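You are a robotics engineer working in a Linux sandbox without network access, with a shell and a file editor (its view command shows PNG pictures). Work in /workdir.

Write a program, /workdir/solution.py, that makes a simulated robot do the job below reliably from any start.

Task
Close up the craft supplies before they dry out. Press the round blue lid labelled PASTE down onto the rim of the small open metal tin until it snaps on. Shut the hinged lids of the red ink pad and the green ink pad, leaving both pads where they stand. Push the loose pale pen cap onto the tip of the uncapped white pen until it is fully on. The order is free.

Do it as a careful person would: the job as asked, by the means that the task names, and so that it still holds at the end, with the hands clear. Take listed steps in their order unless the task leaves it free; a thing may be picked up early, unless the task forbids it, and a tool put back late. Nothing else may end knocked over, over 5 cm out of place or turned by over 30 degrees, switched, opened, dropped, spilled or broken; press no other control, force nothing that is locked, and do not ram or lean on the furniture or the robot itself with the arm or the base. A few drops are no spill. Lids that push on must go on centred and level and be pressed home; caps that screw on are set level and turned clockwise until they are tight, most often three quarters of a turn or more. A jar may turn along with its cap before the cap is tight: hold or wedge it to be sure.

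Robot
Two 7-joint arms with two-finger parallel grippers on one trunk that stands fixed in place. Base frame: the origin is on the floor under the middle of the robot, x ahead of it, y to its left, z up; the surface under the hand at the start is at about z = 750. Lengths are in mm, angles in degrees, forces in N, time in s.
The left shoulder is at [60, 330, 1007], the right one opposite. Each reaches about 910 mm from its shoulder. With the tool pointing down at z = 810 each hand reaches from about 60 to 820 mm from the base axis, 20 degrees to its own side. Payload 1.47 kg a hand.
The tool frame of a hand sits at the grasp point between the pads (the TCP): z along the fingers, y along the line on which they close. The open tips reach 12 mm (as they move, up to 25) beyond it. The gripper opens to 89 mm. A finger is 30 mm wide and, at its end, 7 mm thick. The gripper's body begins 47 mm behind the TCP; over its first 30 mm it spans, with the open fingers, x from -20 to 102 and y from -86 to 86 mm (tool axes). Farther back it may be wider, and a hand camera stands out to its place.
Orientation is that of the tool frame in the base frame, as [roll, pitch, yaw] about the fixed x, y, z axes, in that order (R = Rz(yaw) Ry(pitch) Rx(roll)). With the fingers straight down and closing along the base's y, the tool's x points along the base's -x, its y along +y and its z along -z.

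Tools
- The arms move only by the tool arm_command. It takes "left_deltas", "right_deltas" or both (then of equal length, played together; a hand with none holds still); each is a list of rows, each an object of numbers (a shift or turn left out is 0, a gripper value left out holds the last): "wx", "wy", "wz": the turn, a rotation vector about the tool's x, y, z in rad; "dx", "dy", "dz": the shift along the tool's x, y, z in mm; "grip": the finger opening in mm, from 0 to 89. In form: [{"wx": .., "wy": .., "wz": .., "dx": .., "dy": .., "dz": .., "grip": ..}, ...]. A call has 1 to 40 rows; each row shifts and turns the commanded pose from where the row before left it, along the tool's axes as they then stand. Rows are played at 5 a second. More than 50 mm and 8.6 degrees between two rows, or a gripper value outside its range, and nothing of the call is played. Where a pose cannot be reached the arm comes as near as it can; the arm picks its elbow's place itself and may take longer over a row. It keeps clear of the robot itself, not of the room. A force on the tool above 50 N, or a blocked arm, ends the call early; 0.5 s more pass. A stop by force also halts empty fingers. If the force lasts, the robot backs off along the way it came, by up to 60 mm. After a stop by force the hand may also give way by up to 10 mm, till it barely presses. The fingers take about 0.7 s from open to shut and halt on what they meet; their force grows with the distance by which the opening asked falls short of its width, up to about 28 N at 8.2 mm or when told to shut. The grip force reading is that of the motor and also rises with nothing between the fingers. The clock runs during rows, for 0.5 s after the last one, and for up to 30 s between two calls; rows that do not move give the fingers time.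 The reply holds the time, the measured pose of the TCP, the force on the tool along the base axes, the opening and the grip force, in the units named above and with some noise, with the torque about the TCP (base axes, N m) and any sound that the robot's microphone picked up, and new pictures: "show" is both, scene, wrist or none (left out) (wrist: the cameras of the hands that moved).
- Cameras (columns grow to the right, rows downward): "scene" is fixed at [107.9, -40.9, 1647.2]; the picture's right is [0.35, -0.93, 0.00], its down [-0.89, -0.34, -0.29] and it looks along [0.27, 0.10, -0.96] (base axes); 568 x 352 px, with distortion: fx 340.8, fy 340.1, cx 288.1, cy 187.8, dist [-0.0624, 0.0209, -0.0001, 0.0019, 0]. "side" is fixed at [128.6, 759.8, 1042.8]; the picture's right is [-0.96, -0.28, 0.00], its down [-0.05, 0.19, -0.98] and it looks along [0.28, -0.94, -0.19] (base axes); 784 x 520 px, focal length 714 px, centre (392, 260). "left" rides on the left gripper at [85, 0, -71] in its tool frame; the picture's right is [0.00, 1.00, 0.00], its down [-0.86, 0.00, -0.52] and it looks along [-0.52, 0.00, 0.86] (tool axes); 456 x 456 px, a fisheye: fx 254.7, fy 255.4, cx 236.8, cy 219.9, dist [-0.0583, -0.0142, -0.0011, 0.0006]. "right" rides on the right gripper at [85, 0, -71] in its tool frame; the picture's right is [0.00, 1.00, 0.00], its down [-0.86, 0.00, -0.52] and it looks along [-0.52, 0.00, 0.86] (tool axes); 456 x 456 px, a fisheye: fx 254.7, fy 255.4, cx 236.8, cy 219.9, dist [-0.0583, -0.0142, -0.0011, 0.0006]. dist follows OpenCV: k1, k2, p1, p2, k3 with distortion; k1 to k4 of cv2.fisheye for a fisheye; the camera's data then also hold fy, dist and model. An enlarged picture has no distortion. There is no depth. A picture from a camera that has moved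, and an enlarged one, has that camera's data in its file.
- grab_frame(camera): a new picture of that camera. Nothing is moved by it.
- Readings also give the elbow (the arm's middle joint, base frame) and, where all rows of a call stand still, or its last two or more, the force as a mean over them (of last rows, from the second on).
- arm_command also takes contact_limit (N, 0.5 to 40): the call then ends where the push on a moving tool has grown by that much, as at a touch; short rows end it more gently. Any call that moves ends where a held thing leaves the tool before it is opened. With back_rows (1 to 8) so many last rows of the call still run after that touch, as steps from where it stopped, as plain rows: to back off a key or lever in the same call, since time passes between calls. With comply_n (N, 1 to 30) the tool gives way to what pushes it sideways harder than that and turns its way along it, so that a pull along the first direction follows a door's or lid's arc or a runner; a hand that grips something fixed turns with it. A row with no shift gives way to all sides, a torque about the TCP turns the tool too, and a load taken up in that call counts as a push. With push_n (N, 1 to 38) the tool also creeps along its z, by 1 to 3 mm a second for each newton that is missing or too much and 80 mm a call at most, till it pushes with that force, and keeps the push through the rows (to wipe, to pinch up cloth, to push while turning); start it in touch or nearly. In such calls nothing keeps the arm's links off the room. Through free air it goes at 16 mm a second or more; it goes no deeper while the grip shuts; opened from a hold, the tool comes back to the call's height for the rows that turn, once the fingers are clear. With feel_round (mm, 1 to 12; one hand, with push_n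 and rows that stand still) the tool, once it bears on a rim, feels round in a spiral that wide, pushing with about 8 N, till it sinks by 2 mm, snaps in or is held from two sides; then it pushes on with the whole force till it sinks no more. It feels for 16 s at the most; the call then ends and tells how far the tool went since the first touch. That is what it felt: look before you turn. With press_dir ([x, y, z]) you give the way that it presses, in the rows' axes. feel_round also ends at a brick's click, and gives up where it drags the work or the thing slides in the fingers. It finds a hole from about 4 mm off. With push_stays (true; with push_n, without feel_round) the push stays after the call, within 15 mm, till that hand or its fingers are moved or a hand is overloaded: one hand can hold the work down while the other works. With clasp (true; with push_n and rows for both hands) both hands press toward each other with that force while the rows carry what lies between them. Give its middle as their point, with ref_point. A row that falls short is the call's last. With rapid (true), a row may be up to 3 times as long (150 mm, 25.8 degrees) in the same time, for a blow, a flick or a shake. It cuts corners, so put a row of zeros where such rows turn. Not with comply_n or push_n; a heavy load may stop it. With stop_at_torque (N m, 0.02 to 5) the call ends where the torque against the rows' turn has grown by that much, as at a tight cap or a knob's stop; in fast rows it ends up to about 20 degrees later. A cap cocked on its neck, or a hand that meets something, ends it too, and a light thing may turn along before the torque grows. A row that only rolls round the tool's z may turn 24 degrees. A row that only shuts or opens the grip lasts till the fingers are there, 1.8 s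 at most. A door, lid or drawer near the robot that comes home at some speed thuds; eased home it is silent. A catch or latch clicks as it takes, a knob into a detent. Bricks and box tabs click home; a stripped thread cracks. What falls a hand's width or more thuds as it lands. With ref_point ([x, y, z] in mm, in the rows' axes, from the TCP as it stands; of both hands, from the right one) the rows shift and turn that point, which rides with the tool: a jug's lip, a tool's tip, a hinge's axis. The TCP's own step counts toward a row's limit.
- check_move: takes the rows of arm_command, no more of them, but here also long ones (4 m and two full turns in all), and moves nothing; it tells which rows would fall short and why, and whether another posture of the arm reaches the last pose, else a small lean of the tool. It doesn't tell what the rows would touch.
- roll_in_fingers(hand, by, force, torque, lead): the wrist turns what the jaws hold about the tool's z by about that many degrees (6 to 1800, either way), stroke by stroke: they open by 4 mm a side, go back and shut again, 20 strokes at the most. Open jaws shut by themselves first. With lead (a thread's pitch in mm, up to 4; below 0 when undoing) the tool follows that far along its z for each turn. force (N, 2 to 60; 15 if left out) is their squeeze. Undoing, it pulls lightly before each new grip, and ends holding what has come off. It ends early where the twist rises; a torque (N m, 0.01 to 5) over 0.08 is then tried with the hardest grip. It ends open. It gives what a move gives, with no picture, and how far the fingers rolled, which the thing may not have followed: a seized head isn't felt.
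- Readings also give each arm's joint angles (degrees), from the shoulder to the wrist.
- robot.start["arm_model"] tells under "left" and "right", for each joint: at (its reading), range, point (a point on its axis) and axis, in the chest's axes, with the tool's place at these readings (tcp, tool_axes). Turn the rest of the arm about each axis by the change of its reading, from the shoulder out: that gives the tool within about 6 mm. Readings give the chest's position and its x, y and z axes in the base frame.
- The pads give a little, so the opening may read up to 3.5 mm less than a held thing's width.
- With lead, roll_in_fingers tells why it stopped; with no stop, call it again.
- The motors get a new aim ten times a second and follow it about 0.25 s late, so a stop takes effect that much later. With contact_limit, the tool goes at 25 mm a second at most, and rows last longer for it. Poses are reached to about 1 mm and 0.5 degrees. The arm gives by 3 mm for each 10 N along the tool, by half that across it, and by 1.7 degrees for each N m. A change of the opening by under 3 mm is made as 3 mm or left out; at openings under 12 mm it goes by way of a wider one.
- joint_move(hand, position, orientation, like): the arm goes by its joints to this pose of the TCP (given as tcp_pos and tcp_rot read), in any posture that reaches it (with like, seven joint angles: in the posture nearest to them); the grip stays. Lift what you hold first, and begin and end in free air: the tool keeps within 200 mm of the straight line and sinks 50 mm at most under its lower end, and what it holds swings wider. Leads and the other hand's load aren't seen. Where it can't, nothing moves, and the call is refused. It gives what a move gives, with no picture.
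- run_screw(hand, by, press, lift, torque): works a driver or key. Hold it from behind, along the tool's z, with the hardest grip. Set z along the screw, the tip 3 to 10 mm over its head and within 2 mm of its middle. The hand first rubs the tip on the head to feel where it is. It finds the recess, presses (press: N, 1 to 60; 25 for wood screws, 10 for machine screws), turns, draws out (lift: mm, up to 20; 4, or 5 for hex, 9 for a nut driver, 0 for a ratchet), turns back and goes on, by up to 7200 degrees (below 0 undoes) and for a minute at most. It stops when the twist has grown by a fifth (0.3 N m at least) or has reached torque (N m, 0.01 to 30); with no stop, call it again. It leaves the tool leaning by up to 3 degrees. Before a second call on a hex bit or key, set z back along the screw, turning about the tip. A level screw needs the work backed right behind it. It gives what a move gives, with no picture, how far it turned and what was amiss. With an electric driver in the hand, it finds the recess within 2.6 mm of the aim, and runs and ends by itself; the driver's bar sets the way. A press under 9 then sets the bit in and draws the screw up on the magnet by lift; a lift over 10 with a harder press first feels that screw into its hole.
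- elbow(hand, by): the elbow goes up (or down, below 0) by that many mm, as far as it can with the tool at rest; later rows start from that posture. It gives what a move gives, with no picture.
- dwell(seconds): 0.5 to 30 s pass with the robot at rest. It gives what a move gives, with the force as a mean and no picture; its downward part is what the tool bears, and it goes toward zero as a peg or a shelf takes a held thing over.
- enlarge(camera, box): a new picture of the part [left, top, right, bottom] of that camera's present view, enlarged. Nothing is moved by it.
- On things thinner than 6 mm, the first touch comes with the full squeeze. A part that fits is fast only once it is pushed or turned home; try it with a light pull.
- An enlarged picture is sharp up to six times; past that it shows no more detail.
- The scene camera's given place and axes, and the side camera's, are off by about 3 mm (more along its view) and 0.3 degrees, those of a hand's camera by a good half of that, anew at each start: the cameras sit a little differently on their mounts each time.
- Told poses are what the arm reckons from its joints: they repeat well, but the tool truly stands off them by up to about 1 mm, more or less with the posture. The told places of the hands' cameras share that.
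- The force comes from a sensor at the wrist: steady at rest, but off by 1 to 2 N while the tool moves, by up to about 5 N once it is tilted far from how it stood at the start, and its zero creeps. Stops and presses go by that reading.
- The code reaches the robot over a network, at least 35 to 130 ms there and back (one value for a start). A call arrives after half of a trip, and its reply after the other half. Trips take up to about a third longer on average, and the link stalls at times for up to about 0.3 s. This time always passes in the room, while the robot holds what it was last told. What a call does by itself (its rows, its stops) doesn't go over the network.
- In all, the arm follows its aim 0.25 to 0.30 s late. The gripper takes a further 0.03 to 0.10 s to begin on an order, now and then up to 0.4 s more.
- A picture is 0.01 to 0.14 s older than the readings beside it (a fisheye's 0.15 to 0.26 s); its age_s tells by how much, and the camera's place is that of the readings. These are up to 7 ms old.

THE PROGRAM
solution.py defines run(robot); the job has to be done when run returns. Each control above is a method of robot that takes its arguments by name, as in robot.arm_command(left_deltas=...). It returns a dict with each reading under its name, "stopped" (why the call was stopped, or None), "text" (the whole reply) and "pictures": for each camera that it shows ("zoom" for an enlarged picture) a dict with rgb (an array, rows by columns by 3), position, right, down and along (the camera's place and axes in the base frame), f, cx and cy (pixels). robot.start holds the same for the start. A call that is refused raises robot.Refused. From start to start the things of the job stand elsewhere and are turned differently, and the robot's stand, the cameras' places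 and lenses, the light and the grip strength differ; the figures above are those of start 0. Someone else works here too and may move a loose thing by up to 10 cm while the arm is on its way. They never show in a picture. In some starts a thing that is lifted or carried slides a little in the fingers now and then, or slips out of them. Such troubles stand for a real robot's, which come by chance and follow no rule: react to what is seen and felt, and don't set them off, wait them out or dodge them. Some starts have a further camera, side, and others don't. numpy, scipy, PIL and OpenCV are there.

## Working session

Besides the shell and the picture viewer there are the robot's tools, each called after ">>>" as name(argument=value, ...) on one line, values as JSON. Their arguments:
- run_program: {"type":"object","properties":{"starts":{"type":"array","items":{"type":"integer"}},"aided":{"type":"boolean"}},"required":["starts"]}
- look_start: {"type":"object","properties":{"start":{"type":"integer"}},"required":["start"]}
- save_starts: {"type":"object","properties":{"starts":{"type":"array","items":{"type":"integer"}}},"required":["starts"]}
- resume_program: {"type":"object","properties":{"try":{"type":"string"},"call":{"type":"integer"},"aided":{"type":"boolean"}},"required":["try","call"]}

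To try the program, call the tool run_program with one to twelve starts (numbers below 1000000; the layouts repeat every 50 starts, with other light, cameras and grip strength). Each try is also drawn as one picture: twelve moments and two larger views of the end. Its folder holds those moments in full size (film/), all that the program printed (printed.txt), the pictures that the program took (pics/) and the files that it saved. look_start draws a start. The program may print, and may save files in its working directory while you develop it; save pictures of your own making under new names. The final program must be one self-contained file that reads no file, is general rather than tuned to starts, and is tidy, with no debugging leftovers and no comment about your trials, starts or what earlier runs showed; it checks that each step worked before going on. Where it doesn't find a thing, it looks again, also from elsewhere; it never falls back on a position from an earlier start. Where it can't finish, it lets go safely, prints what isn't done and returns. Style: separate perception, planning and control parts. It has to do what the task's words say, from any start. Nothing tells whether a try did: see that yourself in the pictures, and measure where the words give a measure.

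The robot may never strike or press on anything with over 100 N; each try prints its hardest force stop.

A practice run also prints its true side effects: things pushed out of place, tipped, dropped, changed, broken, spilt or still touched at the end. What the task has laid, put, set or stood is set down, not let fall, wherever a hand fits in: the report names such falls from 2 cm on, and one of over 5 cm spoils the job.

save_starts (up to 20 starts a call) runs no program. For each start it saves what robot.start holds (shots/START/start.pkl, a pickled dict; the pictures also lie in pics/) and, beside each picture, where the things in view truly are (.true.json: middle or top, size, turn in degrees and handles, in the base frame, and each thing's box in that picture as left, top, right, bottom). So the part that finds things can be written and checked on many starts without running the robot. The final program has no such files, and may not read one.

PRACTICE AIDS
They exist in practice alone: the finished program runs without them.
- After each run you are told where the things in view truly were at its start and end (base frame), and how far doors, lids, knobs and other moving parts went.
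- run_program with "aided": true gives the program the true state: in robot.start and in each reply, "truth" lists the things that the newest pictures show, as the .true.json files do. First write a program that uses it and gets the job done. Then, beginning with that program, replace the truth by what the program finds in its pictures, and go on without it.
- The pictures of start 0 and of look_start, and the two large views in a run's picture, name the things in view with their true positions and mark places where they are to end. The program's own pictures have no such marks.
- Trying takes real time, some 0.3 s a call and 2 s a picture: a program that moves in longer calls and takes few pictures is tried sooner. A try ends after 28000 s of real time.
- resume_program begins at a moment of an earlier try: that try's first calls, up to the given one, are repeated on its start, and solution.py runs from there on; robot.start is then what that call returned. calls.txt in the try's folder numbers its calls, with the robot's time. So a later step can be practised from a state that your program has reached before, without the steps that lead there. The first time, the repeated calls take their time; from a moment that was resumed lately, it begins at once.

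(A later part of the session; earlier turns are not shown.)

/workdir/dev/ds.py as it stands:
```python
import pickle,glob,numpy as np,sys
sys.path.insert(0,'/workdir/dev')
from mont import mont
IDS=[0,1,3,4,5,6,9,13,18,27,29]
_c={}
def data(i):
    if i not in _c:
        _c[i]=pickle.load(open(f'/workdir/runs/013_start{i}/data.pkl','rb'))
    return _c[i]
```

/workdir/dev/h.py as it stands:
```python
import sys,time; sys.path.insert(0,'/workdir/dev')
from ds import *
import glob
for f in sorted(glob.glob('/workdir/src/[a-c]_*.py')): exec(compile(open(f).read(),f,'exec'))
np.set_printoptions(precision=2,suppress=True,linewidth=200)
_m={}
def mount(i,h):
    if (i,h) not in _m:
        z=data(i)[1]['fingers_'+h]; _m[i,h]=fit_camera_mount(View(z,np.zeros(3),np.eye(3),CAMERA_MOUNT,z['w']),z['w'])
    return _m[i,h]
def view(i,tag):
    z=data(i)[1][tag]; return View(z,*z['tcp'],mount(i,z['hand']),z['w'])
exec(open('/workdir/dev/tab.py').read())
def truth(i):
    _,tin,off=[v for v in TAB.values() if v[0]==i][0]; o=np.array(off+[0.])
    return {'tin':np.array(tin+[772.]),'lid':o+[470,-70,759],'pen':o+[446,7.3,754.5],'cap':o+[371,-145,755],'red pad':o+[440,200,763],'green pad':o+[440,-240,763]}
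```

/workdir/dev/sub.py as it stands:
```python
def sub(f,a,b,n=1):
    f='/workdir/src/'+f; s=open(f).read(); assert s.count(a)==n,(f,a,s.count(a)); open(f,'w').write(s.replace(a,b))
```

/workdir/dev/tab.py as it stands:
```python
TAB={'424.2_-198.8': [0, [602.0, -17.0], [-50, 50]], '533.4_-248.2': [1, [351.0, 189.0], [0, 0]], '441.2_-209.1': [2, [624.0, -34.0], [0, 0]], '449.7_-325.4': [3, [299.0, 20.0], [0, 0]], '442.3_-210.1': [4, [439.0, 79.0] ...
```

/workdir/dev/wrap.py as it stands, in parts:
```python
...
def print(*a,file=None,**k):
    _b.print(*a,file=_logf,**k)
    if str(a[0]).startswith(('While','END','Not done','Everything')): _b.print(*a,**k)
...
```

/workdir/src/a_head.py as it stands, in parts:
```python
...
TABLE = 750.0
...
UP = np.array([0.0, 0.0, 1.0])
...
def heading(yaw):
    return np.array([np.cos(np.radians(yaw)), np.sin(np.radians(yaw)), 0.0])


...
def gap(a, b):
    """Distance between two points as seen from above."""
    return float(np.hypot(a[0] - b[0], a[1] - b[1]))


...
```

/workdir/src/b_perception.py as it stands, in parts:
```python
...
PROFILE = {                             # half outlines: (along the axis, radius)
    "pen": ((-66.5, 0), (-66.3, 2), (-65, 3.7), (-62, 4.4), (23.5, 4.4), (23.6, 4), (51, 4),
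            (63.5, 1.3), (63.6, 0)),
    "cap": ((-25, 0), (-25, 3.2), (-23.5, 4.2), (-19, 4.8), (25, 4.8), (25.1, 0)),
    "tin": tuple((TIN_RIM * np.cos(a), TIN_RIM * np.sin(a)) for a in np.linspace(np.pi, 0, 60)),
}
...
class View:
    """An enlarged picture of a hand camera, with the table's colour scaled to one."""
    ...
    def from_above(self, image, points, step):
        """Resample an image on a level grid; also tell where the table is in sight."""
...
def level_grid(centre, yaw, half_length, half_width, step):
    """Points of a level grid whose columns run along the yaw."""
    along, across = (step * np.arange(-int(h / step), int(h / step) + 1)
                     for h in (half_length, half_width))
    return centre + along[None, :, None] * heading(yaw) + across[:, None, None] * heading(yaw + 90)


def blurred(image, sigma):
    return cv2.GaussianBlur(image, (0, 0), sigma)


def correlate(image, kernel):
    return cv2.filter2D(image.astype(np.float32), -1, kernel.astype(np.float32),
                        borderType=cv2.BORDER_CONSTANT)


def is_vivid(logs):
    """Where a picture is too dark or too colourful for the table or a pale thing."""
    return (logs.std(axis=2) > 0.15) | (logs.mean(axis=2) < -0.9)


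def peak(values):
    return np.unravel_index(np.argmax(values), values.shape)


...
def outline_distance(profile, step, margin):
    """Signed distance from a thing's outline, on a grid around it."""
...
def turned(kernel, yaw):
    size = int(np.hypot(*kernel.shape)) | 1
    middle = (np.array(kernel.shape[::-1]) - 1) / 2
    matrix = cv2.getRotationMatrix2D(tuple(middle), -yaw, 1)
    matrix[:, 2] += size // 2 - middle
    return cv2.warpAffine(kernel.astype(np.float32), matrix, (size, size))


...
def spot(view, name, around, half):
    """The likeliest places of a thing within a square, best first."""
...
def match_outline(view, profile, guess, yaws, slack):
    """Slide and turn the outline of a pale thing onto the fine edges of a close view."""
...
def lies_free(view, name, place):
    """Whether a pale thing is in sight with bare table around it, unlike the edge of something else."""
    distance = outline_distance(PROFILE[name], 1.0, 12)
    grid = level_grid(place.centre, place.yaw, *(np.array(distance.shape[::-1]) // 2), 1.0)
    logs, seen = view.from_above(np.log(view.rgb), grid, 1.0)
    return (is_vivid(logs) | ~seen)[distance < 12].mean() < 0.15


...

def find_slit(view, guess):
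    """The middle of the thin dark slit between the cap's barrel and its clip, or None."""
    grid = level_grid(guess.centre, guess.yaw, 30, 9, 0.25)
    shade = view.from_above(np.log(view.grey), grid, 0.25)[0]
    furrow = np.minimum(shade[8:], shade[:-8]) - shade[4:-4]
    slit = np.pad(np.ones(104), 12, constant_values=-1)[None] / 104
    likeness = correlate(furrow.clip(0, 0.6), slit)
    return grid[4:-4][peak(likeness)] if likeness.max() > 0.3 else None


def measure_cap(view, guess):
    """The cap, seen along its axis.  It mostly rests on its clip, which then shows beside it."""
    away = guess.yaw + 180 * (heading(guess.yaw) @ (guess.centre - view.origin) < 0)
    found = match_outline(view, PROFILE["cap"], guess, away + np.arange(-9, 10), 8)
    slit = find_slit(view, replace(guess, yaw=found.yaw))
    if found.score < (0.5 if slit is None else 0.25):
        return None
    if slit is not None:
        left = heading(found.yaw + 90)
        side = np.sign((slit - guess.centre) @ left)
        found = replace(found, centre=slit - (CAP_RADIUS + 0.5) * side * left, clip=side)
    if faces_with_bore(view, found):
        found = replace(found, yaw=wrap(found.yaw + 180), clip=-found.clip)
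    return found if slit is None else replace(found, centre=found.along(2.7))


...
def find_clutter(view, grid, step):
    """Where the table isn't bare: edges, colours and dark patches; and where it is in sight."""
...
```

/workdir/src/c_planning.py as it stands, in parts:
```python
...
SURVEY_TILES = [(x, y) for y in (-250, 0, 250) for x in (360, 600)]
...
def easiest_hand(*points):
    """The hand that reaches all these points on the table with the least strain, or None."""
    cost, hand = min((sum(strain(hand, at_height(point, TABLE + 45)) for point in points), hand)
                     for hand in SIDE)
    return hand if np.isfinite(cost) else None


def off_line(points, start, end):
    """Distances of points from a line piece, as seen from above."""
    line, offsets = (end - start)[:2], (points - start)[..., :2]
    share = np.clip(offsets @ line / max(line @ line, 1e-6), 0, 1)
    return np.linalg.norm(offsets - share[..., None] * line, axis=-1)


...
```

View /tmp/m.png

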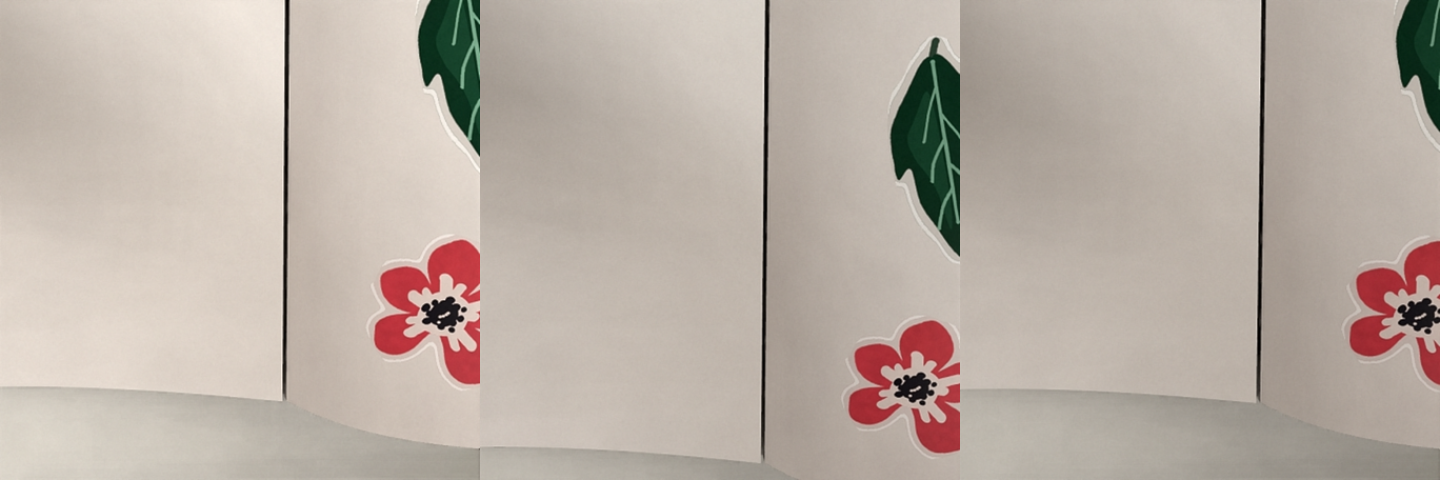

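```bash
cd /workdir && cat dev/capviews.py dev/tab.py; grep -h "LEADS cap" runs/0[12]*/log.txt runs/03*/log.txt | wc -l; for d in runs/0*; do [ -f $d/log.txt ] && echo "$d $(grep -m1 'LEADS cap' $d/log.txt)"; done
```

```text
import re,pickle,glob,os
def cap_views(pattern='runs/028_start*'):
    out=[]
    for d in sorted(glob.glob('/workdir/'+pattern)):
        L=open(d+'/log.txt').read().split('\n')
        for i,l in enumerate(L):
            m=re.match(r'\s+CAPVIEW (v\d+) \[(.*)\] ([-\d.]+) (\d+)',l)
            if m:
                t=re.search(r'T\[(.*)\] y([-\d.]+)',L[i-1]); T=np.array(eval('['+t.group(1)+']')); ty=float(t.group(2))+90
                yaw=float(m.group(3)); ty=wrap(ty+180*(abs(wrap(ty-yaw))>90))
                out.append((d+'/'+m.group(1)+'.pkl',at_height(T,755),ty,int(m.group(4))))
    return out
def load(f): return View(*pickle.load(open(f,'rb')))
def job_cap_views():
    out=[]
    for d in sorted(glob.glob('/workdir/runs/02[2-7]_start*')):
        if not os.path.exists(d+'/log.txt'): continue
        for l in open(d+'/log.txt'):
            m=re.match(r'\s+(v\d+) MEASURE cap .* -> \[(.*?)\] y([-\d.]+) .*T\[(.*)\] y([-\d.]+)',l)
            if not m: continue
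            T=np.array(eval('['+m.group(4)+']')); c=np.array(eval('['+m.group(2)+']'))
            if gap(T,c)>10: continue
            ty=float(m.group(5))+90; ref=109 if '026_start17' in d else 170 if abs(float(m.group(3))-170)<5 else 90
            ty=wrap(ty+180*(abs(wrap(ty-ref))>90)); f=d+'/'+m.group(1)+'.pkl'; v=load(f)
            cs=heading(ty)@at_height(T-v.origin,0)/gap(T,v.origin)
            if abs(cs)>0.9: out.append((f,at_height(T,755),ty,0 if cs>0 else 180))
    return out
TAB={'424.2_-198.8': [0, [602.0, -17.0], [-50, 50]], '533.4_-248.2': [1, [351.0, 189.0], [0, 0]], '441.2_-209.1': [2, [624.0, -34.0], [0, 0]], '449.7_-325.4': [3, [299.0, 20.0], [0, 0]], '442.3_-210.1': [4, [439.0, 79.0], [0, 0]], '627.6_-269.8': [5, [252.0, 144.0], [-50, 0]], '387.8_-274.4': [6, [679.0, -83.0], [0, -50]], '565.0_-229.3': [7, [309.0, -21.0], [0, 0]], '440.4_-252.2': [8, [602.0, 64.0], [0, 0]], '475.0_-176.6': [9, [545.0, 152.0], [50, 50]], '422.1_-272.9': [10, [595.0, -27.0], [0, 0]], '479.8_-178.0': [11, [627.0, 13.0], [50, 0]], '487.2_-277.3': [12, [630.0, -51.0], [0, 0]], '488.0_-240.8': [13, [269.0, 2.0], [-50, -50]], '437.9_-224.6': [14, [661.0, -23.0], [0, 0]], '572.2_-235.3': [15, [585.0, -21.0], [0, -50]], '446.0_-241.6': [16, [425.0, 91.0], [0, 0]], '477.3_-204.6': [17, [393.0, 82.0], [-50, 0]], '444.1_-242.9': [18, [452.0, 239.0], [0, -50]], '430.8_-250.8': [19, [612.0, 25.0], [0, 0]], '445.1_-237.7': [20, [698.0, -84.0], [0, 0]], '444.2_-344.1': [21, [612.0, -5.0], [0, -50]], '471.8_-195.6': [22, [624.0, -3.0], [0, 50]], '491.5_-254.8': [23, [353.0, 193.0], [0, 0]], '438.2_-199.2': [24, [638.0, -17.0], [50, 50]], '442.0_-238.5': [25, [710.0, 57.0], [50, 0]], '454.7_-178.8': [26, [690.0, 85.0], [50, 50]], '445.9_-252.2': [27, [541.0, -33.0], [-50, 0]], '450.4_-265.3':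 [28, [647.0, -82.0], [50, 0]], '456.7_-248.0': [29, [472.0, 53.0], [0, -50]], '509.4_-306.3': [30, [594.0, -68.0], [-50, -50]], '555.7_-257.4': [31, [660.0, -90.0], [0, 0]], '427.3_-242.7': [32, [320.0, 80.0], [0, 0]], '566.1_-167.9': [33, [368.0, 215.0], [50, 50]], '444.8_-242.5': [34, [635.0, 70.0], [0, 0]], '434.1_-260.1': [35, [588.0, 9.0], [0, 50]], '432.0_-168.4': [36, [359.0, 154.0], [50, 50]], '433.8_-191.6': [37, [559.0, 117.0], [0, 50]], '450.8_-255.8': [38, [610.0, -67.0], [-50, 0]], '477.6_-137.2': [39, [302.0, 165.0], [0, 50]]}
183
runs/022_start10    LEADS cap [([369.0, -146.0], 0.56), ([768.0, 328.0], 0.43), ([465.0, -229.0], 0.42)]
runs/022_start13    LEADS cap [([318.0, -194.0], 0.44), ([717.0, 280.0], 0.43), ([756.0, 214.0], 0.4)]
runs/022_start18    LEADS cap [([368.0, -194.0], 0.52), ([766.0, 278.0], 0.43), ([464.0, -282.0], 0.42)]
runs/022_start25    LEADS cap [([418.0, -146.0], 0.61), ([618.0, 210.0], 0.37), ([690.0, 300.0], 0.32)]
runs/022_start27    LEADS cap [([320.0, -142.0], 0.47), ([718.0, 328.0], 0.43), ([522.0, 212.0], 0.43)]
runs/022_start5    LEADS cap [([320.0, -144.0], 0.5), ([717.0, 328.0], 0.45), ([520.0, 212.0], 0.44)]
runs/023_start56    LEADS cap [([370.0, -196.0], 0.53), ([768.0, 278.0], 0.43), ([627.0, 259.0], 0.37)]
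runs/023_start63    LEADS cap [([316.0, -194.0], 0.44), ([718.0, 277.0], 0.41), ([756.0, 214.0], 0.4)]
runs/024_start20    LEADS cap [([369.0, -150.0], 0.56), ([770.0, 330.0], 0.44), ([622.0, -168.0], 0.41)]
runs/024_start26    LEADS cap [([420.0, -96.0], 0.61), ([693.0, 350.0], 0.42), ([620.0, 260.0], 0.38)]
runs/024_start3    LEADS cap [([370.0, -146.0], 0.55), ([622.0, -165.0], 0.41), ([768.0, 326.0], 0.41)]
runs/024_start32    LEADS cap [([369.0, -144.0], 0.55), ([622.0, -168.0], 0.42), ([766.0, 328.0], 0.38)]
runs/024_start36    LEADS cap [([422.0, -94.0], 0.6), ([618.0, 260.0], 0.37), ([658.0, 192.0], 0.35)]
runs/024_start39    LEADS cap [([369.0, -96.0], 0.57), ([768.0, 379.0], 0.44), ([622.0, -116.0], 0.39)]
runs/024_start55    LEADS cap [([320.0, -146.0], 0.51), ([522.0, 212.0], 0.43), ([718.0, 328.0], 0.43)]
runs/024_start7    LEADS cap [([369.0, -147.0], 0.56), ([768.0, 326.0], 0.43), ([622.0, -166.0], 0.42)]
runs/025_start11    LEADS cap [([420.0, -147.0], 0.62), ([616.0, 210.0], 0.39), ([674.0, 308.0], 0.37)]
runs/025_start12    LEADS cap [([369.0, -144.0], 0.58), ([622.0, -168.0], 0.41), ([768.0, 330.0], 0.39)]
runs/025_start14    LEADS cap [([369.0, -144.0], 0.56), ([766.0, 325.0], 0.45), ([622.0, -168.0], 0.41)]
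runs/025_start2    LEADS cap [([369.0, -146.0], 0.58), ([768.0, 328.0], 0.45), ([621.0, -168.0], 0.42)]
runs/025_start4    LEADS cap [([369.0, -146.0], 0.59), ([768.0, 328.0], 0.44), ([621.0, -166.0], 0.42)]
runs/025_start6    LEADS cap [([372.0, -194.0], 0.54), ([768.0, 278.0], 0.43), ([627.0, 258.0], 0.36)]
runs/025_start8    LEADS cap [([369.0, -146.0], 0.52), ([621.0, -166.0], 0.41), ([770.0, 326.0], 0.41)]
runs/025_start9    LEADS cap [([420.0, -94.0], 0.64), ([618.0, 262.0], 0.4), ([658.0, 194.0], 0.37)]
runs/026_start15    LEADS cap [([369.0, -194.0], 0.52), ([770.0, 277.0], 0.43), ([628.0, 259.0], 0.37)]
runs/026_start16    LEADS cap [([370.0, -146.0], 0.58), ([766.0, 326.0], 0.45), ([621.0, -168.0], 0.4)]
runs/026_start17    LEADS cap [([320.0, -146.0], 0.49), ([717.0, 328.0], 0.45), ([520.0, 212.0], 0.43)]
runs/026_start19    LEADS cap [([369.0, -146.0], 0.59), ([770.0, 326.0], 0.43), ([621.0, -168.0], 0.41)]
runs/026_start21    LEADS cap [([368.0, -196.0], 0.53), ([766.0, 277.0], 0.42), ([626.0, 258.0], 0.38)]
runs/026_start22    LEADS cap [([369.0, -94.0], 0.53), ([768.0, 379.0], 0.44), ([622.0, -117.0], 0.4)]
runs/027_start19    LEADS cap [([369.0, -146.0], 0.58), ([770.0, 328.0], 0.43), ([621.0, -168.0], 0.42)]
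runs/027_start4    LEADS cap [([369.0, -146.0], 0.58), ([768.0, 328.0], 0.45), ([621.0, -166.0], 0.43)]
runs/028_start23    LEADS cap [([370.0, -147.0], 0.58), ([771.0, 330.0], 0.44), ([626.0, -168.0], 0.43)]
runs/028_start24    LEADS cap [([418.0, -96.0], 0.63), ([616.0, 262.0], 0.38), ([657.0, 193.0], 0.35)]
runs/028_start28    LEADS cap [([420.0, -146.0], 0.62), ([618.0, 210.0], 0.38), ([678.0, 310.0], 0.38)]
runs/028_start29    LEADS cap [([372.0, -196.0], 0.53), ([768.0, 278.0], 0.42), ([628.0, 260.0], 0.37)]
runs/028_start67    LEADS cap [([320.0, -145.0], 0.5), ([520.0, 212.0], 0.43), ([716.0, 328.0], 0.42)]
runs/028_start69    LEADS cap [([370.0, -147.0], 0.59), ([766.0, 328.0], 0.43), ([624.0, -166.0], 0.42)]
runs/029_start24    LEADS cap [([418.0, -96.0], 0.63), ([618.0, 260.0], 0.39), ([658.0, 193.0], 0.35)]
runs/029_start28    LEADS cap [([420.0, -146.0], 0.63), ([678.0, 310.0], 0.38), ([624.0, 236.0], 0.38)]
runs/029_start62    LEADS cap [([369.0, -147.0], 0.56), ([770.0, 328.0], 0.44), ([624.0, -166.0], 0.39)]
runs/029_start69    LEADS cap [([368.0, -145.0], 0.58), ([766.0, 328.0], 0.45), ([624.0, -166.0], 0.4)]
runs/030_start1    LEADS cap [([369.0, -147.0], 0.56), ([621.0, -170.0], 0.41), ([770.0, 328.0], 0.4)]
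runs/030_start10    LEADS cap [([369.0, -144.0], 0.55), ([770.0, 326.0], 0.42), ([621.0, -168.0], 0.41)]
runs/030_start13    LEADS cap [([318.0, -196.0], 0.44), ([717.0, 278.0], 0.43), ([756.0, 214.0], 0.41)]
runs/030_start18    LEADS cap [([368.0, -194.0], 0.53), ([768.0, 277.0], 0.42), ([627.0, 259.0], 0.37)]
runs/030_start3    LEADS cap [([370.0, -146.0], 0.53), ([768.0, 326.0], 0.4), ([622.0, -165.0], 0.4)]
runs/030_start5    LEADS cap [([320.0, -144.0], 0.51), ([717.0, 328.0], 0.43), ([572.0, -168.0], 0.42)]
runs/031_start1    LEADS cap [([370.0, -148.0], 0.55), ([621.0, -166.0], 0.41), ([770.0, 326.0], 0.39)]
runs/031_start10    LEADS cap [([369.0, -147.0], 0.54), ([768.0, 328.0], 0.42), ([620.0, -168.0], 0.4)]
runs/031_start13    LEADS cap [([318.0, -196.0], 0.44), ([718.0, 278.0], 0.41), ([756.0, 216.0], 0.41)]
runs/031_start17    LEADS cap [([321.0, -146.0], 0.47), ([717.0, 328.0], 0.45), ([522.0, 211.0], 0.43)]
runs/031_start18    LEADS cap [([368.0, -194.0], 0.53), ([766.0, 278.0], 0.41), ([627.0, 259.0], 0.37)]
runs/031_start36    LEADS cap [([420.0, -94.0], 0.61), ([616.0, 262.0], 0.37), ([704.0, 337.0], 0.36)]
runs/031_start39    LEADS cap [([369.0, -96.0], 0.57), ([768.0, 379.0], 0.42), ([622.0, -116.0], 0.39)]
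runs/031_start5    LEADS cap [([318.0, -144.0], 0.5), ([717.0, 328.0], 0.45), ([520.0, 212.0], 0.43)]
runs/032_start55    LEADS cap [([320.0, -146.0], 0.5), ([522.0, 212.0], 0.43), ([718.0, 328.0], 0.43)]
runs/032_start63    LEADS cap [([318.0, -194.0], 0.43), ([717.0, 278.0], 0.42), ([756.0, 212.0], 0.41)]
runs/032_start66    LEADS cap [([369.0, -147.0], 0.55), ([768.0, 328.0], 0.43), ([624.0, -166.0], 0.4)]
runs/032_start72    LEADS cap [([369.0, -96.0], 0.52), ([768.0, 378.0], 0.43), ([624.0, -116.0], 0.4)]
runs/032_start79    LEADS cap [([369.0, -196.0], 0.52), ([766.0, 277.0], 0.44), ([626.0, 258.0], 0.37)]
runs/033_start55    LEADS cap [([320.0, -146.0], 0.48), ([522.0, 212.0], 0.44), ([718.0, 328.0], 0.43)]
runs/033_start63    LEADS cap [([717.0, 277.0], 0.44), ([318.0, -194.0], 0.43), ([756.0, 212.0], 0.4)]
runs/033_start66    LEADS cap [([369.0, -147.0], 0.54), ([768.0, 328.0], 0.44), ([622.0, -168.0], 0.4)]
runs/033_start72    LEADS cap [([369.0, -96.0], 0.55), ([766.0, 379.0], 0.41), ([622.0, -117.0], 0.39)]
runs/033_start79    LEADS cap [([369.0, -196.0], 0.52), ([766.0, 277.0], 0.42), ([627.0, 259.0], 0.36)]
```

```bash
cd /workdir && sed -n 1,18p runs/033_start63/log.txt | cut -c1-170 && cat dev/mont.py && cat > /tmp/t.py <<'EOF'
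exec(open('/workdir/dev/h.py').read())
import pickle
def load(f): return View(*pickle.load(open(f,'rb')))
ims=[]
for d,n,pt in (('033_start63',3,(321,-195)),('033_start63',7,(321,-195)),('033_start63',17,(718,278)),('033_start66',3,(371,-145)),('033_start66',7,(371,-145)),('033_start55',15,(520,212)),('033_start66',4,(622,-168)),('033_start63',17,(756,212))):
    try: v=load(f'/workdir/runs/{d}/v{n:03d}.pkl')
    except FileNotFoundError: continue
    g=level_grid(np.array([*pt,755.]),0,90,90,0.5)
    im,seen=v.from_above(v.rgb,g,0.5)
    ims.append((np.clip(im*170,0,255)).astype(np.uint8))
    print(d,n,pt,v.origin,[(p.centre[:2].round().tolist(),round(p.score,2)) for p in spot(v,'cap',np.array([*pt,755.]),20)])
while len(ims)%4: ims.append(0*ims[0])
cv2.imwrite('/tmp/m.png',np.vstack([np.hstack(ims[i:i+4]) for i in range(0,len(ims),4)])[...,::-1])
EOF
python3 /tmp/t.py
```

```text
#1 4s L swing<travel<park<take             [380.0, 399.9, 960.4] y-159.9 F[0.0, -0.3, -0.3] w88.8 q[-14, -28, 1, 144, 1, 63, 7] 
#2 8s R swing<travel<look<survey           [398.5, -249.8, 1058.9] y-180.0 F[0.2, -0.4, -0.1] w88.8 q[12, -26, 1, 126, 0, 79, 13] 
   MOUNT None
#5 11s R swing<travel<look<survey           [638.5, -249.9, 1059.2] y179.9 F[-0.1, -0.5, 0.1] w88.8 q[9, 23, -2, 72, 1, 85, 8] 
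   MOUNT [ 88.12965197   0.48669135 -72.10060449]
#8 16s R swing<travel<look<survey           [399.2, -0.4, 1058.9] y179.9 F[-0.1, -0.2, 0.0] w88.8 q[31, -1, 13, 103, 0, 78, 44] 
#10 19s R swing<travel<park<take             [379.8, -401.3, 960.0] y160.0 F[0.0, -0.3, -0.1] w88.8 q[-12, -28, 0, 144, 0, 64, 8] 
#11 23s L swing<travel<look<survey           [561.1, -0.5, 1059.2] y-0.2 F[0.2, 0.0, -0.3] w88.8 q[22, 28, 17, 66, -8, 88, -143] 
   MOUNT [ 83.36594081  -1.07296676 -70.33729639]
#14 28s L swing<travel<look<survey           [398.0, 250.8, 1059.0] y-180.0 F[0.3, -0.3, -0.1] w88.8 q[12, -26, 1, 126, 0, 79, 13] 
#16 31s L swing<travel<look<survey           [638.6, 250.2, 1058.6] y179.9 F[0.0, -0.6, -0.3] w88.8 q[9, 23, -1, 72, 0, 85, 8] 
   LEADS red pad [([390.0, 153.0], 0.92), ([412.0, 182.0], 0.37), ([390.0, 112.0], 0.31)]
   LEADS green pad [([388.0, -296.0], 0.89), ([388.0, -256.0], 0.34), ([414.0, -324.0], 0.32)]
   LEADS lid [([418.0, -121.0], 1.0)]
   LEADS tin [([268.0, 2.0], 0.69)]
   LEADS pen [([392.0, -42.0], 0.75), ([434.0, -51.0], 0.5), ([612.0, 280.0], 0.46)]
   LEADS cap [([717.0, 277.0], 0.44), ([318.0, -194.0], 0.43), ([756.0, 212.0], 0.4)]
#18 35s L swing<travel<park<take             [379.7, 400.2, 960.1] y-159.9 F[0.0, 0.0, 0.5] w88.8 q[-12, -28, 0, 144, 0, 63, 8] 
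import sys,cv2,numpy as np,pickle
def mont(files,out,cols=3,size=456,label=True):
    ims=[]
    for f in files:
        if isinstance(f,str):
            im=cv2.imread(f) if f.endswith('png') else pickle.load(open(f,'rb'))[0]['rgb'][:,:,::-1]
        else: im=f
        k=size/max(im.shape[:2]); im=cv2.resize(im,None,fx=k,fy=k,interpolation=cv2.INTER_AREA if k<1 else cv2.INTER_CUBIC)
        c=np.zeros((size,size,3),np.uint8); c[:im.shape[0],:im.shape[1]]=im[:size,:size]
        if label and isinstance(f,str): cv2.putText(c,'/'.join(f.split('/')[-2:])[:-4],(4,14),0,0.45,(0,0,255),1)
        ims.append(c)
    while len(ims)%cols: ims.append(np.zeros_like(ims[0]))
    cv2.imwrite(out,np.vstack([np.hstack(ims[i:i+cols]) for i in range(0,len(ims),cols)]))
if __name__=='__main__':
    mont(sys.argv[3:],'/tmp/m.png',int(sys.argv[1]),int(sys.argv[2]))
033_start63 3 (321, -195) [ 85.   0. -71.] []
033_start63 7 (321, -195) [ 726.88 -250.54 1130.99] []
033_start63 17 (718, 278) [ 722.09  251.   1128.79] [([716.0, 278.0], 0.43)]
033_start66 3 (371, -145) [ 85.   0. -71.] []
033_start66 7 (371, -145) [ 724.66 -250.1  1133.42] []
033_start55 15 (520, 212) [ 485.92  248.19 1133.05] [([522.0, 214.0], 0.43)]
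033_start66 4 (622, -168) [ 483.47 -249.76 1130.35] []
033_start63 17 (756, 212) [ 722.09  251.   1128.79] [([756.0, 212.0], 0.43)]
```

```bash
cd /workdir && sed -i "s/for d,n,pt in .*/for d,n,pt in (('033_start63',4,(321,-195)),('033_start63',9,(321,-195)),('033_start63',17,(718,278)),('033_start66',4,(371,-145)),('033_start66',9,(371,-145)),('033_start55',15,(520,212)),('033_start66',7,(622,-168)),('033_start63',17,(756,212))):/" /tmp/t.py && ls runs/033_start66/v0[01]*.pkl && python3 /tmp/t.py
```

```text
runs/033_start66/v003.pkl
runs/033_start66/v004.pkl
runs/033_start66/v006.pkl
runs/033_start66/v007.pkl
runs/033_start66/v009.pkl
runs/033_start66/v012.pkl
runs/033_start66/v013.pkl
runs/033_start66/v015.pkl
runs/033_start66/v017.pkl
runs/033_start66/v019.pkl
033_start63 4 (321, -195) [ 483.5 -249.8 1129.9] [([318.0, -194.0], 0.43)]
033_start63 9 (321, -195) [ 487.45   -1.04 1130.85] [([320.0, -196.0], 0.45)]
033_start63 17 (718, 278) [ 722.09  251.   1128.79] [([716.0, 278.0], 0.43)]
033_start66 4 (371, -145) [ 483.47 -249.76 1130.35] [([370.0, -146.0], 0.56)]
033_start66 9 (371, -145) [ 485.23   -0.4  1133.37] [([370.0, -146.0], 0.56)]
033_start55 15 (520, 212) [ 485.92  248.19 1133.05] [([522.0, 214.0], 0.43)]
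033_start66 7 (622, -168) [ 724.66 -250.1  1133.42] []
033_start63 17 (756, 212) [ 722.09  251.   1128.79] [([756.0, 212.0], 0.43)]
```

View /tmp/m.png

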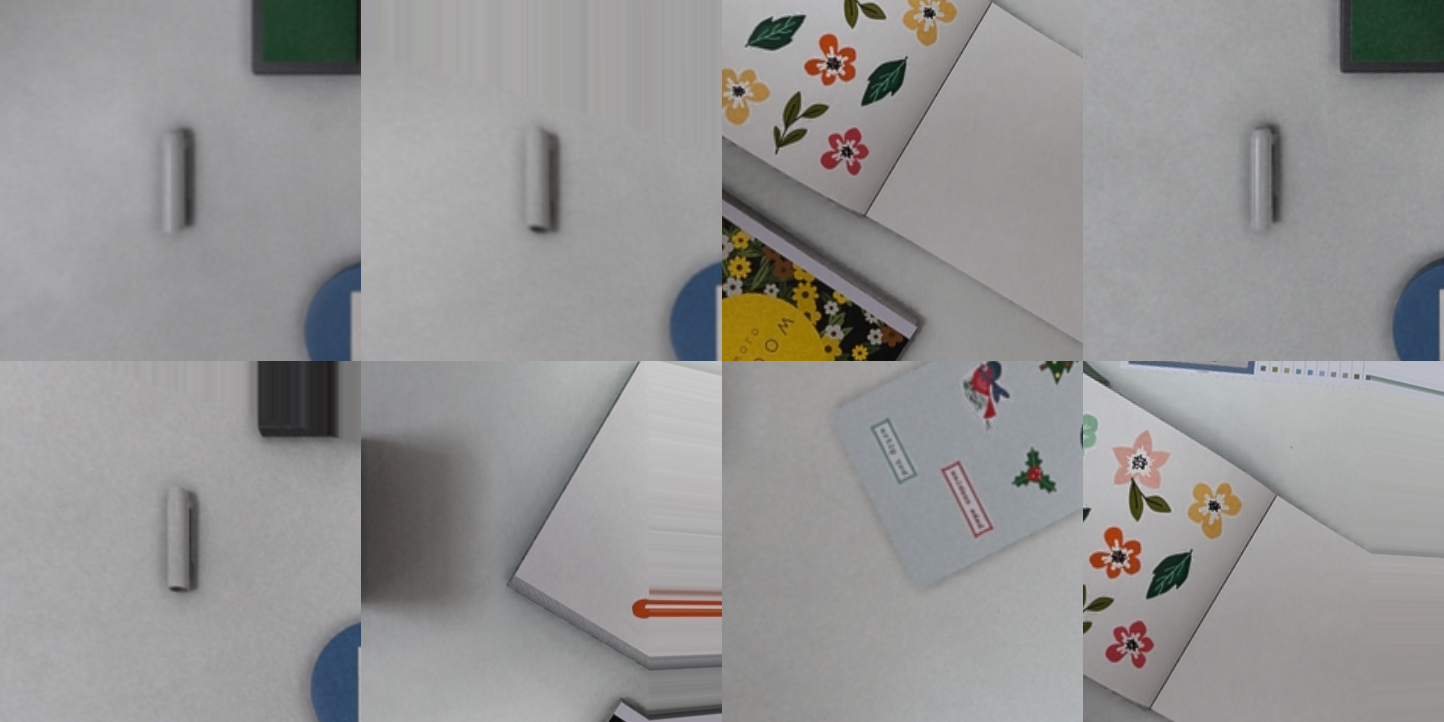

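```bash
cd /workdir && nproc && cat > dev/surv.py <<'EOF'
exec(open('/workdir/dev/h.py').read())
import pickle,re,os
def load(f): return View(*pickle.load(open(f,'rb')))
LAY={v[0]:v for v in TAB.values()}
def surveys():
    out=[]
    for d in sorted(glob.glob('/workdir/runs/0[23]*_start*')):
        if not os.path.exists(d+'/log.txt'): continue
        s=int(d.split('start')[1])%50
        if s not in LAY: continue
        L=open(d+'/log.txt').read().split('\n')
        k=[i for i,l in enumerate(L) if 'LEADS' in l]
        if not k: continue
        last=max(int(l[1:].split()[0]) for l in L[:k[0]] if l.startswith('#'))+2
        fs=[f for f in sorted(glob.glob(d+'/v0[012]*.pkl')) if int(f[-7:-4])<=last and np.any(pickle.load(open(f,'rb'))[1])][:6]
        if len(fs)==6: out.append((d,truth(s),fs))
    return out
def tile_of(i): return np.array([*SURVEY_TILES[i],TABLE])
EOF
cat > /tmp/t.py <<'EOF'
exec(open('/workdir/dev/surv.py').read())
from multiprocessing import Pool
cv2.setNumThreads(1)
def variants(view,name,grid,step):
    logs, seen = view.from_above(np.log(view.rgb), grid, step)
    vivid = ndimage.binary_opening(is_vivid(logs), iterations=2)
    plain = seen & ~ndimage.binary_dilation(vivid, iterations=2)
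    weight = plain[..., None] * np.ones(3, np.float32)
    table = blurred(logs * weight, 15 / step) / blurred(weight + 1e-3, 15 / step)
    detail = (logs - table) * weight
    shade = detail.mean(axis=2)
    energy = shade ** 2 + 4 * detail.var(axis=2) + 0.05 * ~plain
    distance = outline_distance(PROFILE[name], step, 12)
    support = distance < 12
    model = blurred(np.where(distance > 0, -np.exp(-distance / 3), np.float32(0.1)), 1 / step)
    model = (model - model[support].mean()) * support
    model /= np.linalg.norm(model)
    yaws = np.arange(0.0, 180, 4 if name == "pen" else 10)
    num=np.array([correlate(shade, turned(model, yaw)) for yaw in yaws]); den=np.array([correlate(energy, turned(support, yaw)).clip(0) for yaw in yaws])
    n=support.sum()
    return {f:(num/np.sqrt(den+n*f*f)).max(axis=0)*seen for f in (0.02,0.035,0.05,0.07,0.1,0.15)}
def one(s):
    d,T,fs=s; res={}
    for i,f in enumerate(fs):
        v=load(f); c=tile_of(i)+5*UP; g=level_grid(c,0,270,270,1.5)
        ok=np.abs(g-c)[...,:2].max(axis=2)<=190
        ok&=(np.hypot(g[...,0]-60,np.abs(g[...,1])-330)<715)
        near=np.linalg.norm((g-T['cap'])[...,:2],axis=2)
        pen=off_line(g,T['pen']+80*heading(-12),T['pen']-80*heading(-12))<12
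        for k,m in variants(v,'cap',g,1.5).items():
            a,b=res.get(k,(0,0))
            res[k]=(max(a,m[ok&(near<8)].max(initial=0)),max(b,m[ok&(near>40)&~pen].max(initial=0)))
    return d,res
S=surveys(); print(len(S))
with Pool(4) as p: R=p.map(one,S)
for k in R[0][1]:
    a=np.array([r[k] for _,r in R]); print(k,'true min %.2f med %.2f  decoy max %.2f med %.2f  ratio min %.2f'%(a[:,0].min(),np.median(a[:,0]),a[:,1].max(),np.median(a[:,1]),(a[:,0]/a[:,1]).min()))
EOF
time python3 /tmp/t.py
```

```text
2
66
0.02 true min 0.43 med 0.55  decoy max 0.45 med 0.43  ratio min 0.99
0.035 true min 0.43 med 0.54  decoy max 0.44 med 0.41  ratio min 1.01
0.05 true min 0.42 med 0.54  decoy max 0.42 med 0.39  ratio min 1.04
0.07 true min 0.41 med 0.52  decoy max 0.40 med 0.37  ratio min 1.10
0.1 true min 0.40 med 0.50  decoy max 0.39 med 0.36  ratio min 1.09
0.15 true min 0.36 med 0.45  decoy max 0.36 med 0.34  ratio min 1.05
real	2m2.349s
user	3m34.009s
sys	0m13.767s
```

```bash
cd /workdir && cat > /tmp/t.py <<'EOF'
exec(open('/workdir/dev/surv.py').read())
items=[]
for d in sorted(glob.glob('/workdir/runs/0[23]*_start*')):
    if not os.path.exists(d+'/log.txt'): continue
    for l in open(d+'/log.txt'):
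        m=re.match(r'\s+(v\d+) MEASURE cap \[(.*?)\] -> (None|\[(.*?)\] y([-\d.]+) s([\d.]+)).*T\[(.*)\] y([-\d.]+)',l)
        if m: items.append((d+'/'+m.group(1)+'.pkl',np.array(eval(m.group(2))),np.array(eval(m.group(7)))))
print(len(items))
rows=[];out=[]
for f,e,T in items:
    v=load(f)
    for guess in spot(v,'cap',e,45)[:2]:
        away = guess.yaw + 180 * (heading(guess.yaw) @ (guess.centre - v.origin) < 0)
        found = match_outline(v, PROFILE["cap"], guess, away + np.arange(-9, 10), 8)
        slit = find_slit(v, replace(guess, yaw=found.yaw))
        if found.score < (0.5 if slit is None else 0.25): continue
        real=gap(guess.centre,T)<15
        prof=None
        if slit is not None:
            g=level_grid(slit,found.yaw,45,2.5,0.25); sh,seen=v.from_above(np.log(v.grey),g,0.25)
            fur=(np.minimum(sh[8:],sh[:-8])-sh[4:-4]).clip(0,0.6)[3:-3].max(axis=0)
            prof=fur
        out.append((f,real,guess.score,found.score,prof,lies_free(v,'cap',replace(guess,yaw=found.yaw))))
pickle.dump(out,open('/tmp/capo.pkl','wb'))
for real in (1,0):
    o=[x for x in out if x[1]==real]
    print('real' if real else 'decoy',len(o),'slit',sum(x[4] is not None for x in o))
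    print('  spot',np.percentile([x[2] for x in o],[0,5,50,95,100]).round(2),' outline',np.percentile([x[3] for x in o],[0,5,25,50,95,100]).round(2))
    P=np.array([x[4] for x in o if x[4] is not None])
    s=np.arange(-180,181)*0.25
    for a,b in ((14,20),(16,26),(20,30),(26,36)):
        fl=np.maximum(P[:,(s>a)&(s<b)].mean(1),P[:,(s<-a)&(s>-b)].mean(1))
        print('  flank',a,b,np.percentile(fl,[0,5,50,95,100]).round(2))
    print('  mid',np.percentile(P[:,abs(s)<12].mean(1),[0,5,50,95,100]).round(2))
print([(x[0][14:],round(x[2],2),round(x[3],2),x[4] is not None,x[5]) for x in out if not x[1]])
EOF
time python3 /tmp/t.py
```

```text
680
real 435 slit 431
  spot [0.37 0.41 0.46 0.57 0.6 ]  outline [0.26 0.28 0.31 0.41 0.73 0.77]
  flank 14 20 [0.06 0.08 0.17 0.38 0.57]
  flank 16 26 [0.05 0.07 0.15 0.23 0.46]
  flank 20 30 [0.03 0.04 0.1  0.15 0.3 ]
  flank 26 36 [0.   0.   0.02 0.05 0.07]
  mid [0.54 0.58 0.6  0.6  0.6 ]
decoy 65 slit 61
  spot [0.31 0.35 0.39 0.41 0.47]  outline [0.36 0.4  0.45 0.46 0.5  0.65]
  flank 14 20 [0.12 0.6  0.6  0.6  0.6 ]
  flank 16 26 [0.09 0.6  0.6  0.6  0.6 ]
  flank 20 30 [0.07 0.6  0.6  0.6  0.6 ]
  flank 26 36 [0.03 0.6  0.6  0.6  0.6 ]
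  mid [0.45 0.6  0.6  0.6  0.6 ]
[('026_start15/v073.pkl', 0.39, 0.46, True, np.True_), ('026_start15/v077.pkl', 0.35, 0.5, False, np.False_), ('026_start15/v103.pkl', 0.39, 0.47, True, np.True_), ('026_start15/v186.pkl', 0.39, 0.46, True, np.True_), ('026_start15/v269.pkl', 0.39, 0.46, True, np.True_), ('026_start15/v352.pkl', 0.4, 0.46, True, np.True_), ('026_start15/v389.pkl', 0.38, 0.36, True, np.True_), ('026_start15/v410.pkl', 0.38, 0.36, True, np.True_), ('026_start15/v435.pkl', 0.39, 0.46, True, np.True_), ('026_start15/v518.pkl', 0.4, 0.47, True, np.True_), ('026_start15/v601.pkl', 0.39, 0.46, True, np.True_), ('026_start16/v076.pkl', 0.41, 0.47, True, np.True_), ('026_start16/v106.pkl', 0.4, 0.47, True, np.True_), ('026_start16/v189.pkl', 0.39, 0.47, True, np.True_), ('026_start16/v272.pkl', 0.38, 0.48, True, np.True_), ('026_start16/v355.pkl', 0.38, 0.47, True, np.True_), ('026_start16/v438.pkl', 0.4, 0.47, True, np.True_), ('026_start16/v521.pkl', 0.4, 0.47, True, np.True_), ('026_start16/v604.pkl', 0.38, 0.47, True, np.True_), ('026_start17/v125.pkl', 0.41, 0.45, True, np.True_), ('026_start17/v153.pkl', 0.41, 0.45, True, np.True_), ('026_start17/v393.pkl', 0.36, 0.45, True, np.True_), ('026_start19/v096.pkl', 0.4, 0.45, True, np.True_), ('026_start19/v130.pkl', 0.39, 0.45, True, np.True_), ('026_start19/v209.pkl', 0.39, 0.46, True, np.True_), ('026_start19/v292.pkl', 0.39, 0.47, True, np.True_), ('026_start19/v375.pkl', 0.39, 0.46, True, np.True_), ('026_start19/v462.pkl', 0.4, 0.48, True, np.True_), ('026_start19/v541.pkl', 0.39, 0.46, True, np.True_), ('026_start19/v624.pkl', 0.39, 0.45, True, np.True_), ('026_start21/v096.pkl', 0.38, 0.47, True, np.True_), ('026_start21/v100.pkl', 0.35, 0.53, False, np.False_), ('026_start21/v126.pkl', 0.39, 0.47, True,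 np.True_), ('026_start21/v209.pkl', 0.38, 0.46, True, np.True_), ('026_start21/v246.pkl', 0.31, 0.5, False, np.False_), ('026_start21/v292.pkl', 0.39, 0.45, True, np.True_), ('026_start21/v375.pkl', 0.4, 0.46, True, np.True_), ('026_start21/v458.pkl', 0.38, 0.46, True, np.True_), ('026_start21/v541.pkl', 0.39, 0.47, True, np.True_), ('026_start21/v624.pkl', 0.39, 0.46, True, np.True_), ('026_start22/v126.pkl', 0.38, 0.46, True, np.True_), ('026_start22/v156.pkl', 0.39, 0.46, True, np.True_), ('026_start22/v241.pkl', 0.39, 0.46, True, np.True_), ('026_start22/v326.pkl', 0.39, 0.46, True, np.True_), ('026_start22/v411.pkl', 0.39, 0.45, True, np.True_), ('026_start22/v496.pkl', 0.39, 0.45, True, np.True_), ('026_start22/v545.pkl', 0.45, 0.65, False, np.True_), ('026_start22/v583.pkl', 0.39, 0.44, True, np.True_), ('026_start22/v668.pkl', 0.38, 0.45, True, np.True_), ('032_start72/v615.pkl', 0.47, 0.55, True, np.True_), ('033_start63/v286.pkl', 0.38, 0.45, True, np.True_), ('033_start63/v303.pkl', 0.35, 0.43, True, np.True_), ('033_start63/v334.pkl', 0.35, 0.44, True, np.True_), ('033_start63/v340.pkl', 0.37, 0.45, True, np.True_), ('033_start63/v357.pkl', 0.36, 0.42, True, np.True_), ('033_start63/v374.pkl', 0.36, 0.43, True, np.True_), ('033_start63/v405.pkl', 0.35, 0.43, True, np.True_), ('033_start63/v422.pkl', 0.35, 0.39, True, np.True_), ('033_start63/v428.pkl', 0.37, 0.44, True, np.True_), ('033_start63/v445.pkl', 0.35, 0.44, True, np.True_), ('033_start63/v476.pkl', 0.35, 0.4, True, np.True_), ('033_start63/v493.pkl', 0.34, 0.4, True, np.True_), ('033_start63/v500.pkl', 0.37, 0.44, True, np.True_), ('033_start63/v517.pkl', 0.35, 0.43, True, np.True_), ('033_start63/v548.pkl', 0.34, 0.43, True, np.True_)]
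real	2m4.931s
user	2m2.374s
sys	0m2.020s
```

```bash
cd /workdir && cat > /tmp/ed.py <<'EOF'
exec(open('/workdir/dev/sub.py').read())
sub('b_perception.py', '''def find_slit(view, guess):
    """The middle of the thin dark slit between the cap's barrel and its clip, or None."""
    grid = level_grid(guess.centre, guess.yaw, 30, 9, 0.25)
    shade = view.from_above(np.log(view.grey), grid, 0.25)[0]
    furrow = np.minimum(shade[8:], shade[:-8]) - shade[4:-4]
    slit = np.pad(np.ones(104), 12, constant_values=-1)[None] / 104
    likeness = correlate(furrow.clip(0, 0.6), slit)
    return grid[4:-4][peak(likeness)] if likeness.max() > 0.3 else None
''', '''def furrows(view, centre, yaw, half_length, half_width):
    """A fine grid, and how much darker than their sides thin lines along the yaw are on it."""
    grid = level_grid(centre, yaw, half_length, half_width + 1, 0.25)
    shade = view.from_above(np.log(view.grey), grid, 0.25)[0]
    return grid[4:-4], (np.minimum(shade[8:], shade[:-8]) - shade[4:-4]).clip(0, 0.6)


def find_slit(view, centre, yaw):
    """The middle of the thin dark slit between the cap's barrel and its clip, or None."""
    grid, depth = furrows(view, centre, yaw, 30, 8)
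    likeness = correlate(depth, np.pad(np.ones(104), 12, constant_values=-1)[None] / 104)
    return grid[peak(likeness)] if likeness.max() > 0.3 else None


def runs_on(view, slit, yaw):
    """Whether a dark line is too long for the cap's slit, as the fold of a book is."""
    depth = furrows(view, slit, yaw, 36, 0.75)[1].max(axis=0)
    return max(depth[:40].mean(), depth[-40:].mean()) > 0.25
''')
sub('b_perception.py', '''    slit = find_slit(view, replace(guess, yaw=found.yaw))
    if found.score < (0.5 if slit is None else 0.25):
        return None
    if slit is not None:
        left''', '''    slit = find_slit(view, guess.centre, found.yaw)
    if found.score < (0.5 if slit is None else 0.25):
        return None
    if slit is not None:
        if runs_on(view, slit, found.yaw):
            return None
        left''')
EOF
python3 /tmp/ed.py && cat > /tmp/t.py <<'EOF'
exec(open('/workdir/dev/surv.py').read())
from multiprocessing import Pool
cv2.setNumThreads(1)
def crowd(view,name,place,lo,hi):
    distance = outline_distance(PROFILE[name], 2.0, hi)
    grid = level_grid(place.centre, place.yaw, *(np.array(distance.shape[::-1]) // 2 * 2.0), 2.0)
    clutter, seen = find_clutter(view, grid, 2.0)
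    return (clutter & seen)[distance > lo].mean()
def one(s):
    d,T,fs=s; out=[]
    for i,f in enumerate(fs):
        v=load(f)
        for p in spot(v,'cap',tile_of(i)+5*UP,190):
            if not easiest_hand(p.centre) or off_line(p.centre,T['pen']+80*heading(-12),T['pen']-80*heading(-12))<12: continue
            out.append((d,gap(p.centre,T['cap'])<10,p.score,p.centre[:2].round(),crowd(v,'cap',p,12,24),crowd(v,'cap',p,14,30),crowd(v,'cap',p,14,40)))
    return out
S=surveys()
with Pool(2) as p: R=p.map(one,S)
pickle.dump(R,open('/tmp/R.pkl','wb'))
A=[x for r in R for x in r]
for k in (4,5,6):
    print(k,'real',np.percentile([x[k] for x in A if x[1]],[0,50,95,100]).round(2),'decoy',np.percentile([x[k] for x in A if not x[1]],[0,5,50,95]).round(2))
    for w in (0.5,1,2):
        m=[max(x[2]-w*x[k] for x in r if x[1])-max(x[2]-w*x[k] for x in r if not x[1]) for r in R]
        print('   w',w,'margin',np.percentile(m,[0,10,50]).round(2))
EOF
time python3 /tmp/t.py
```

```text
4 real [0.   0.02 0.04 0.06] decoy [0.05 0.08 0.2  0.75]
   w 0.5 margin [0.07 0.08 0.2 ]
   w 1 margin [0.1  0.12 0.24]
   w 2 margin [0.11 0.18 0.32]
5 real [0.   0.   0.   0.02] decoy [0.04 0.08 0.23 0.83]
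   w 0.5 margin [0.08 0.1  0.22]
   w 1 margin [0.13 0.15 0.27]
   w 2 margin [0.2  0.25 0.39]
6 real [0.   0.03 0.03 0.04] decoy [0.05 0.08 0.23 0.82]
   w 0.5 margin [0.07 0.09 0.21]
   w 1 margin [0.1  0.13 0.24]
   w 2 margin [0.18 0.19 0.33]
real	1m22.435s
user	2m26.247s
sys	0m3.294s
```

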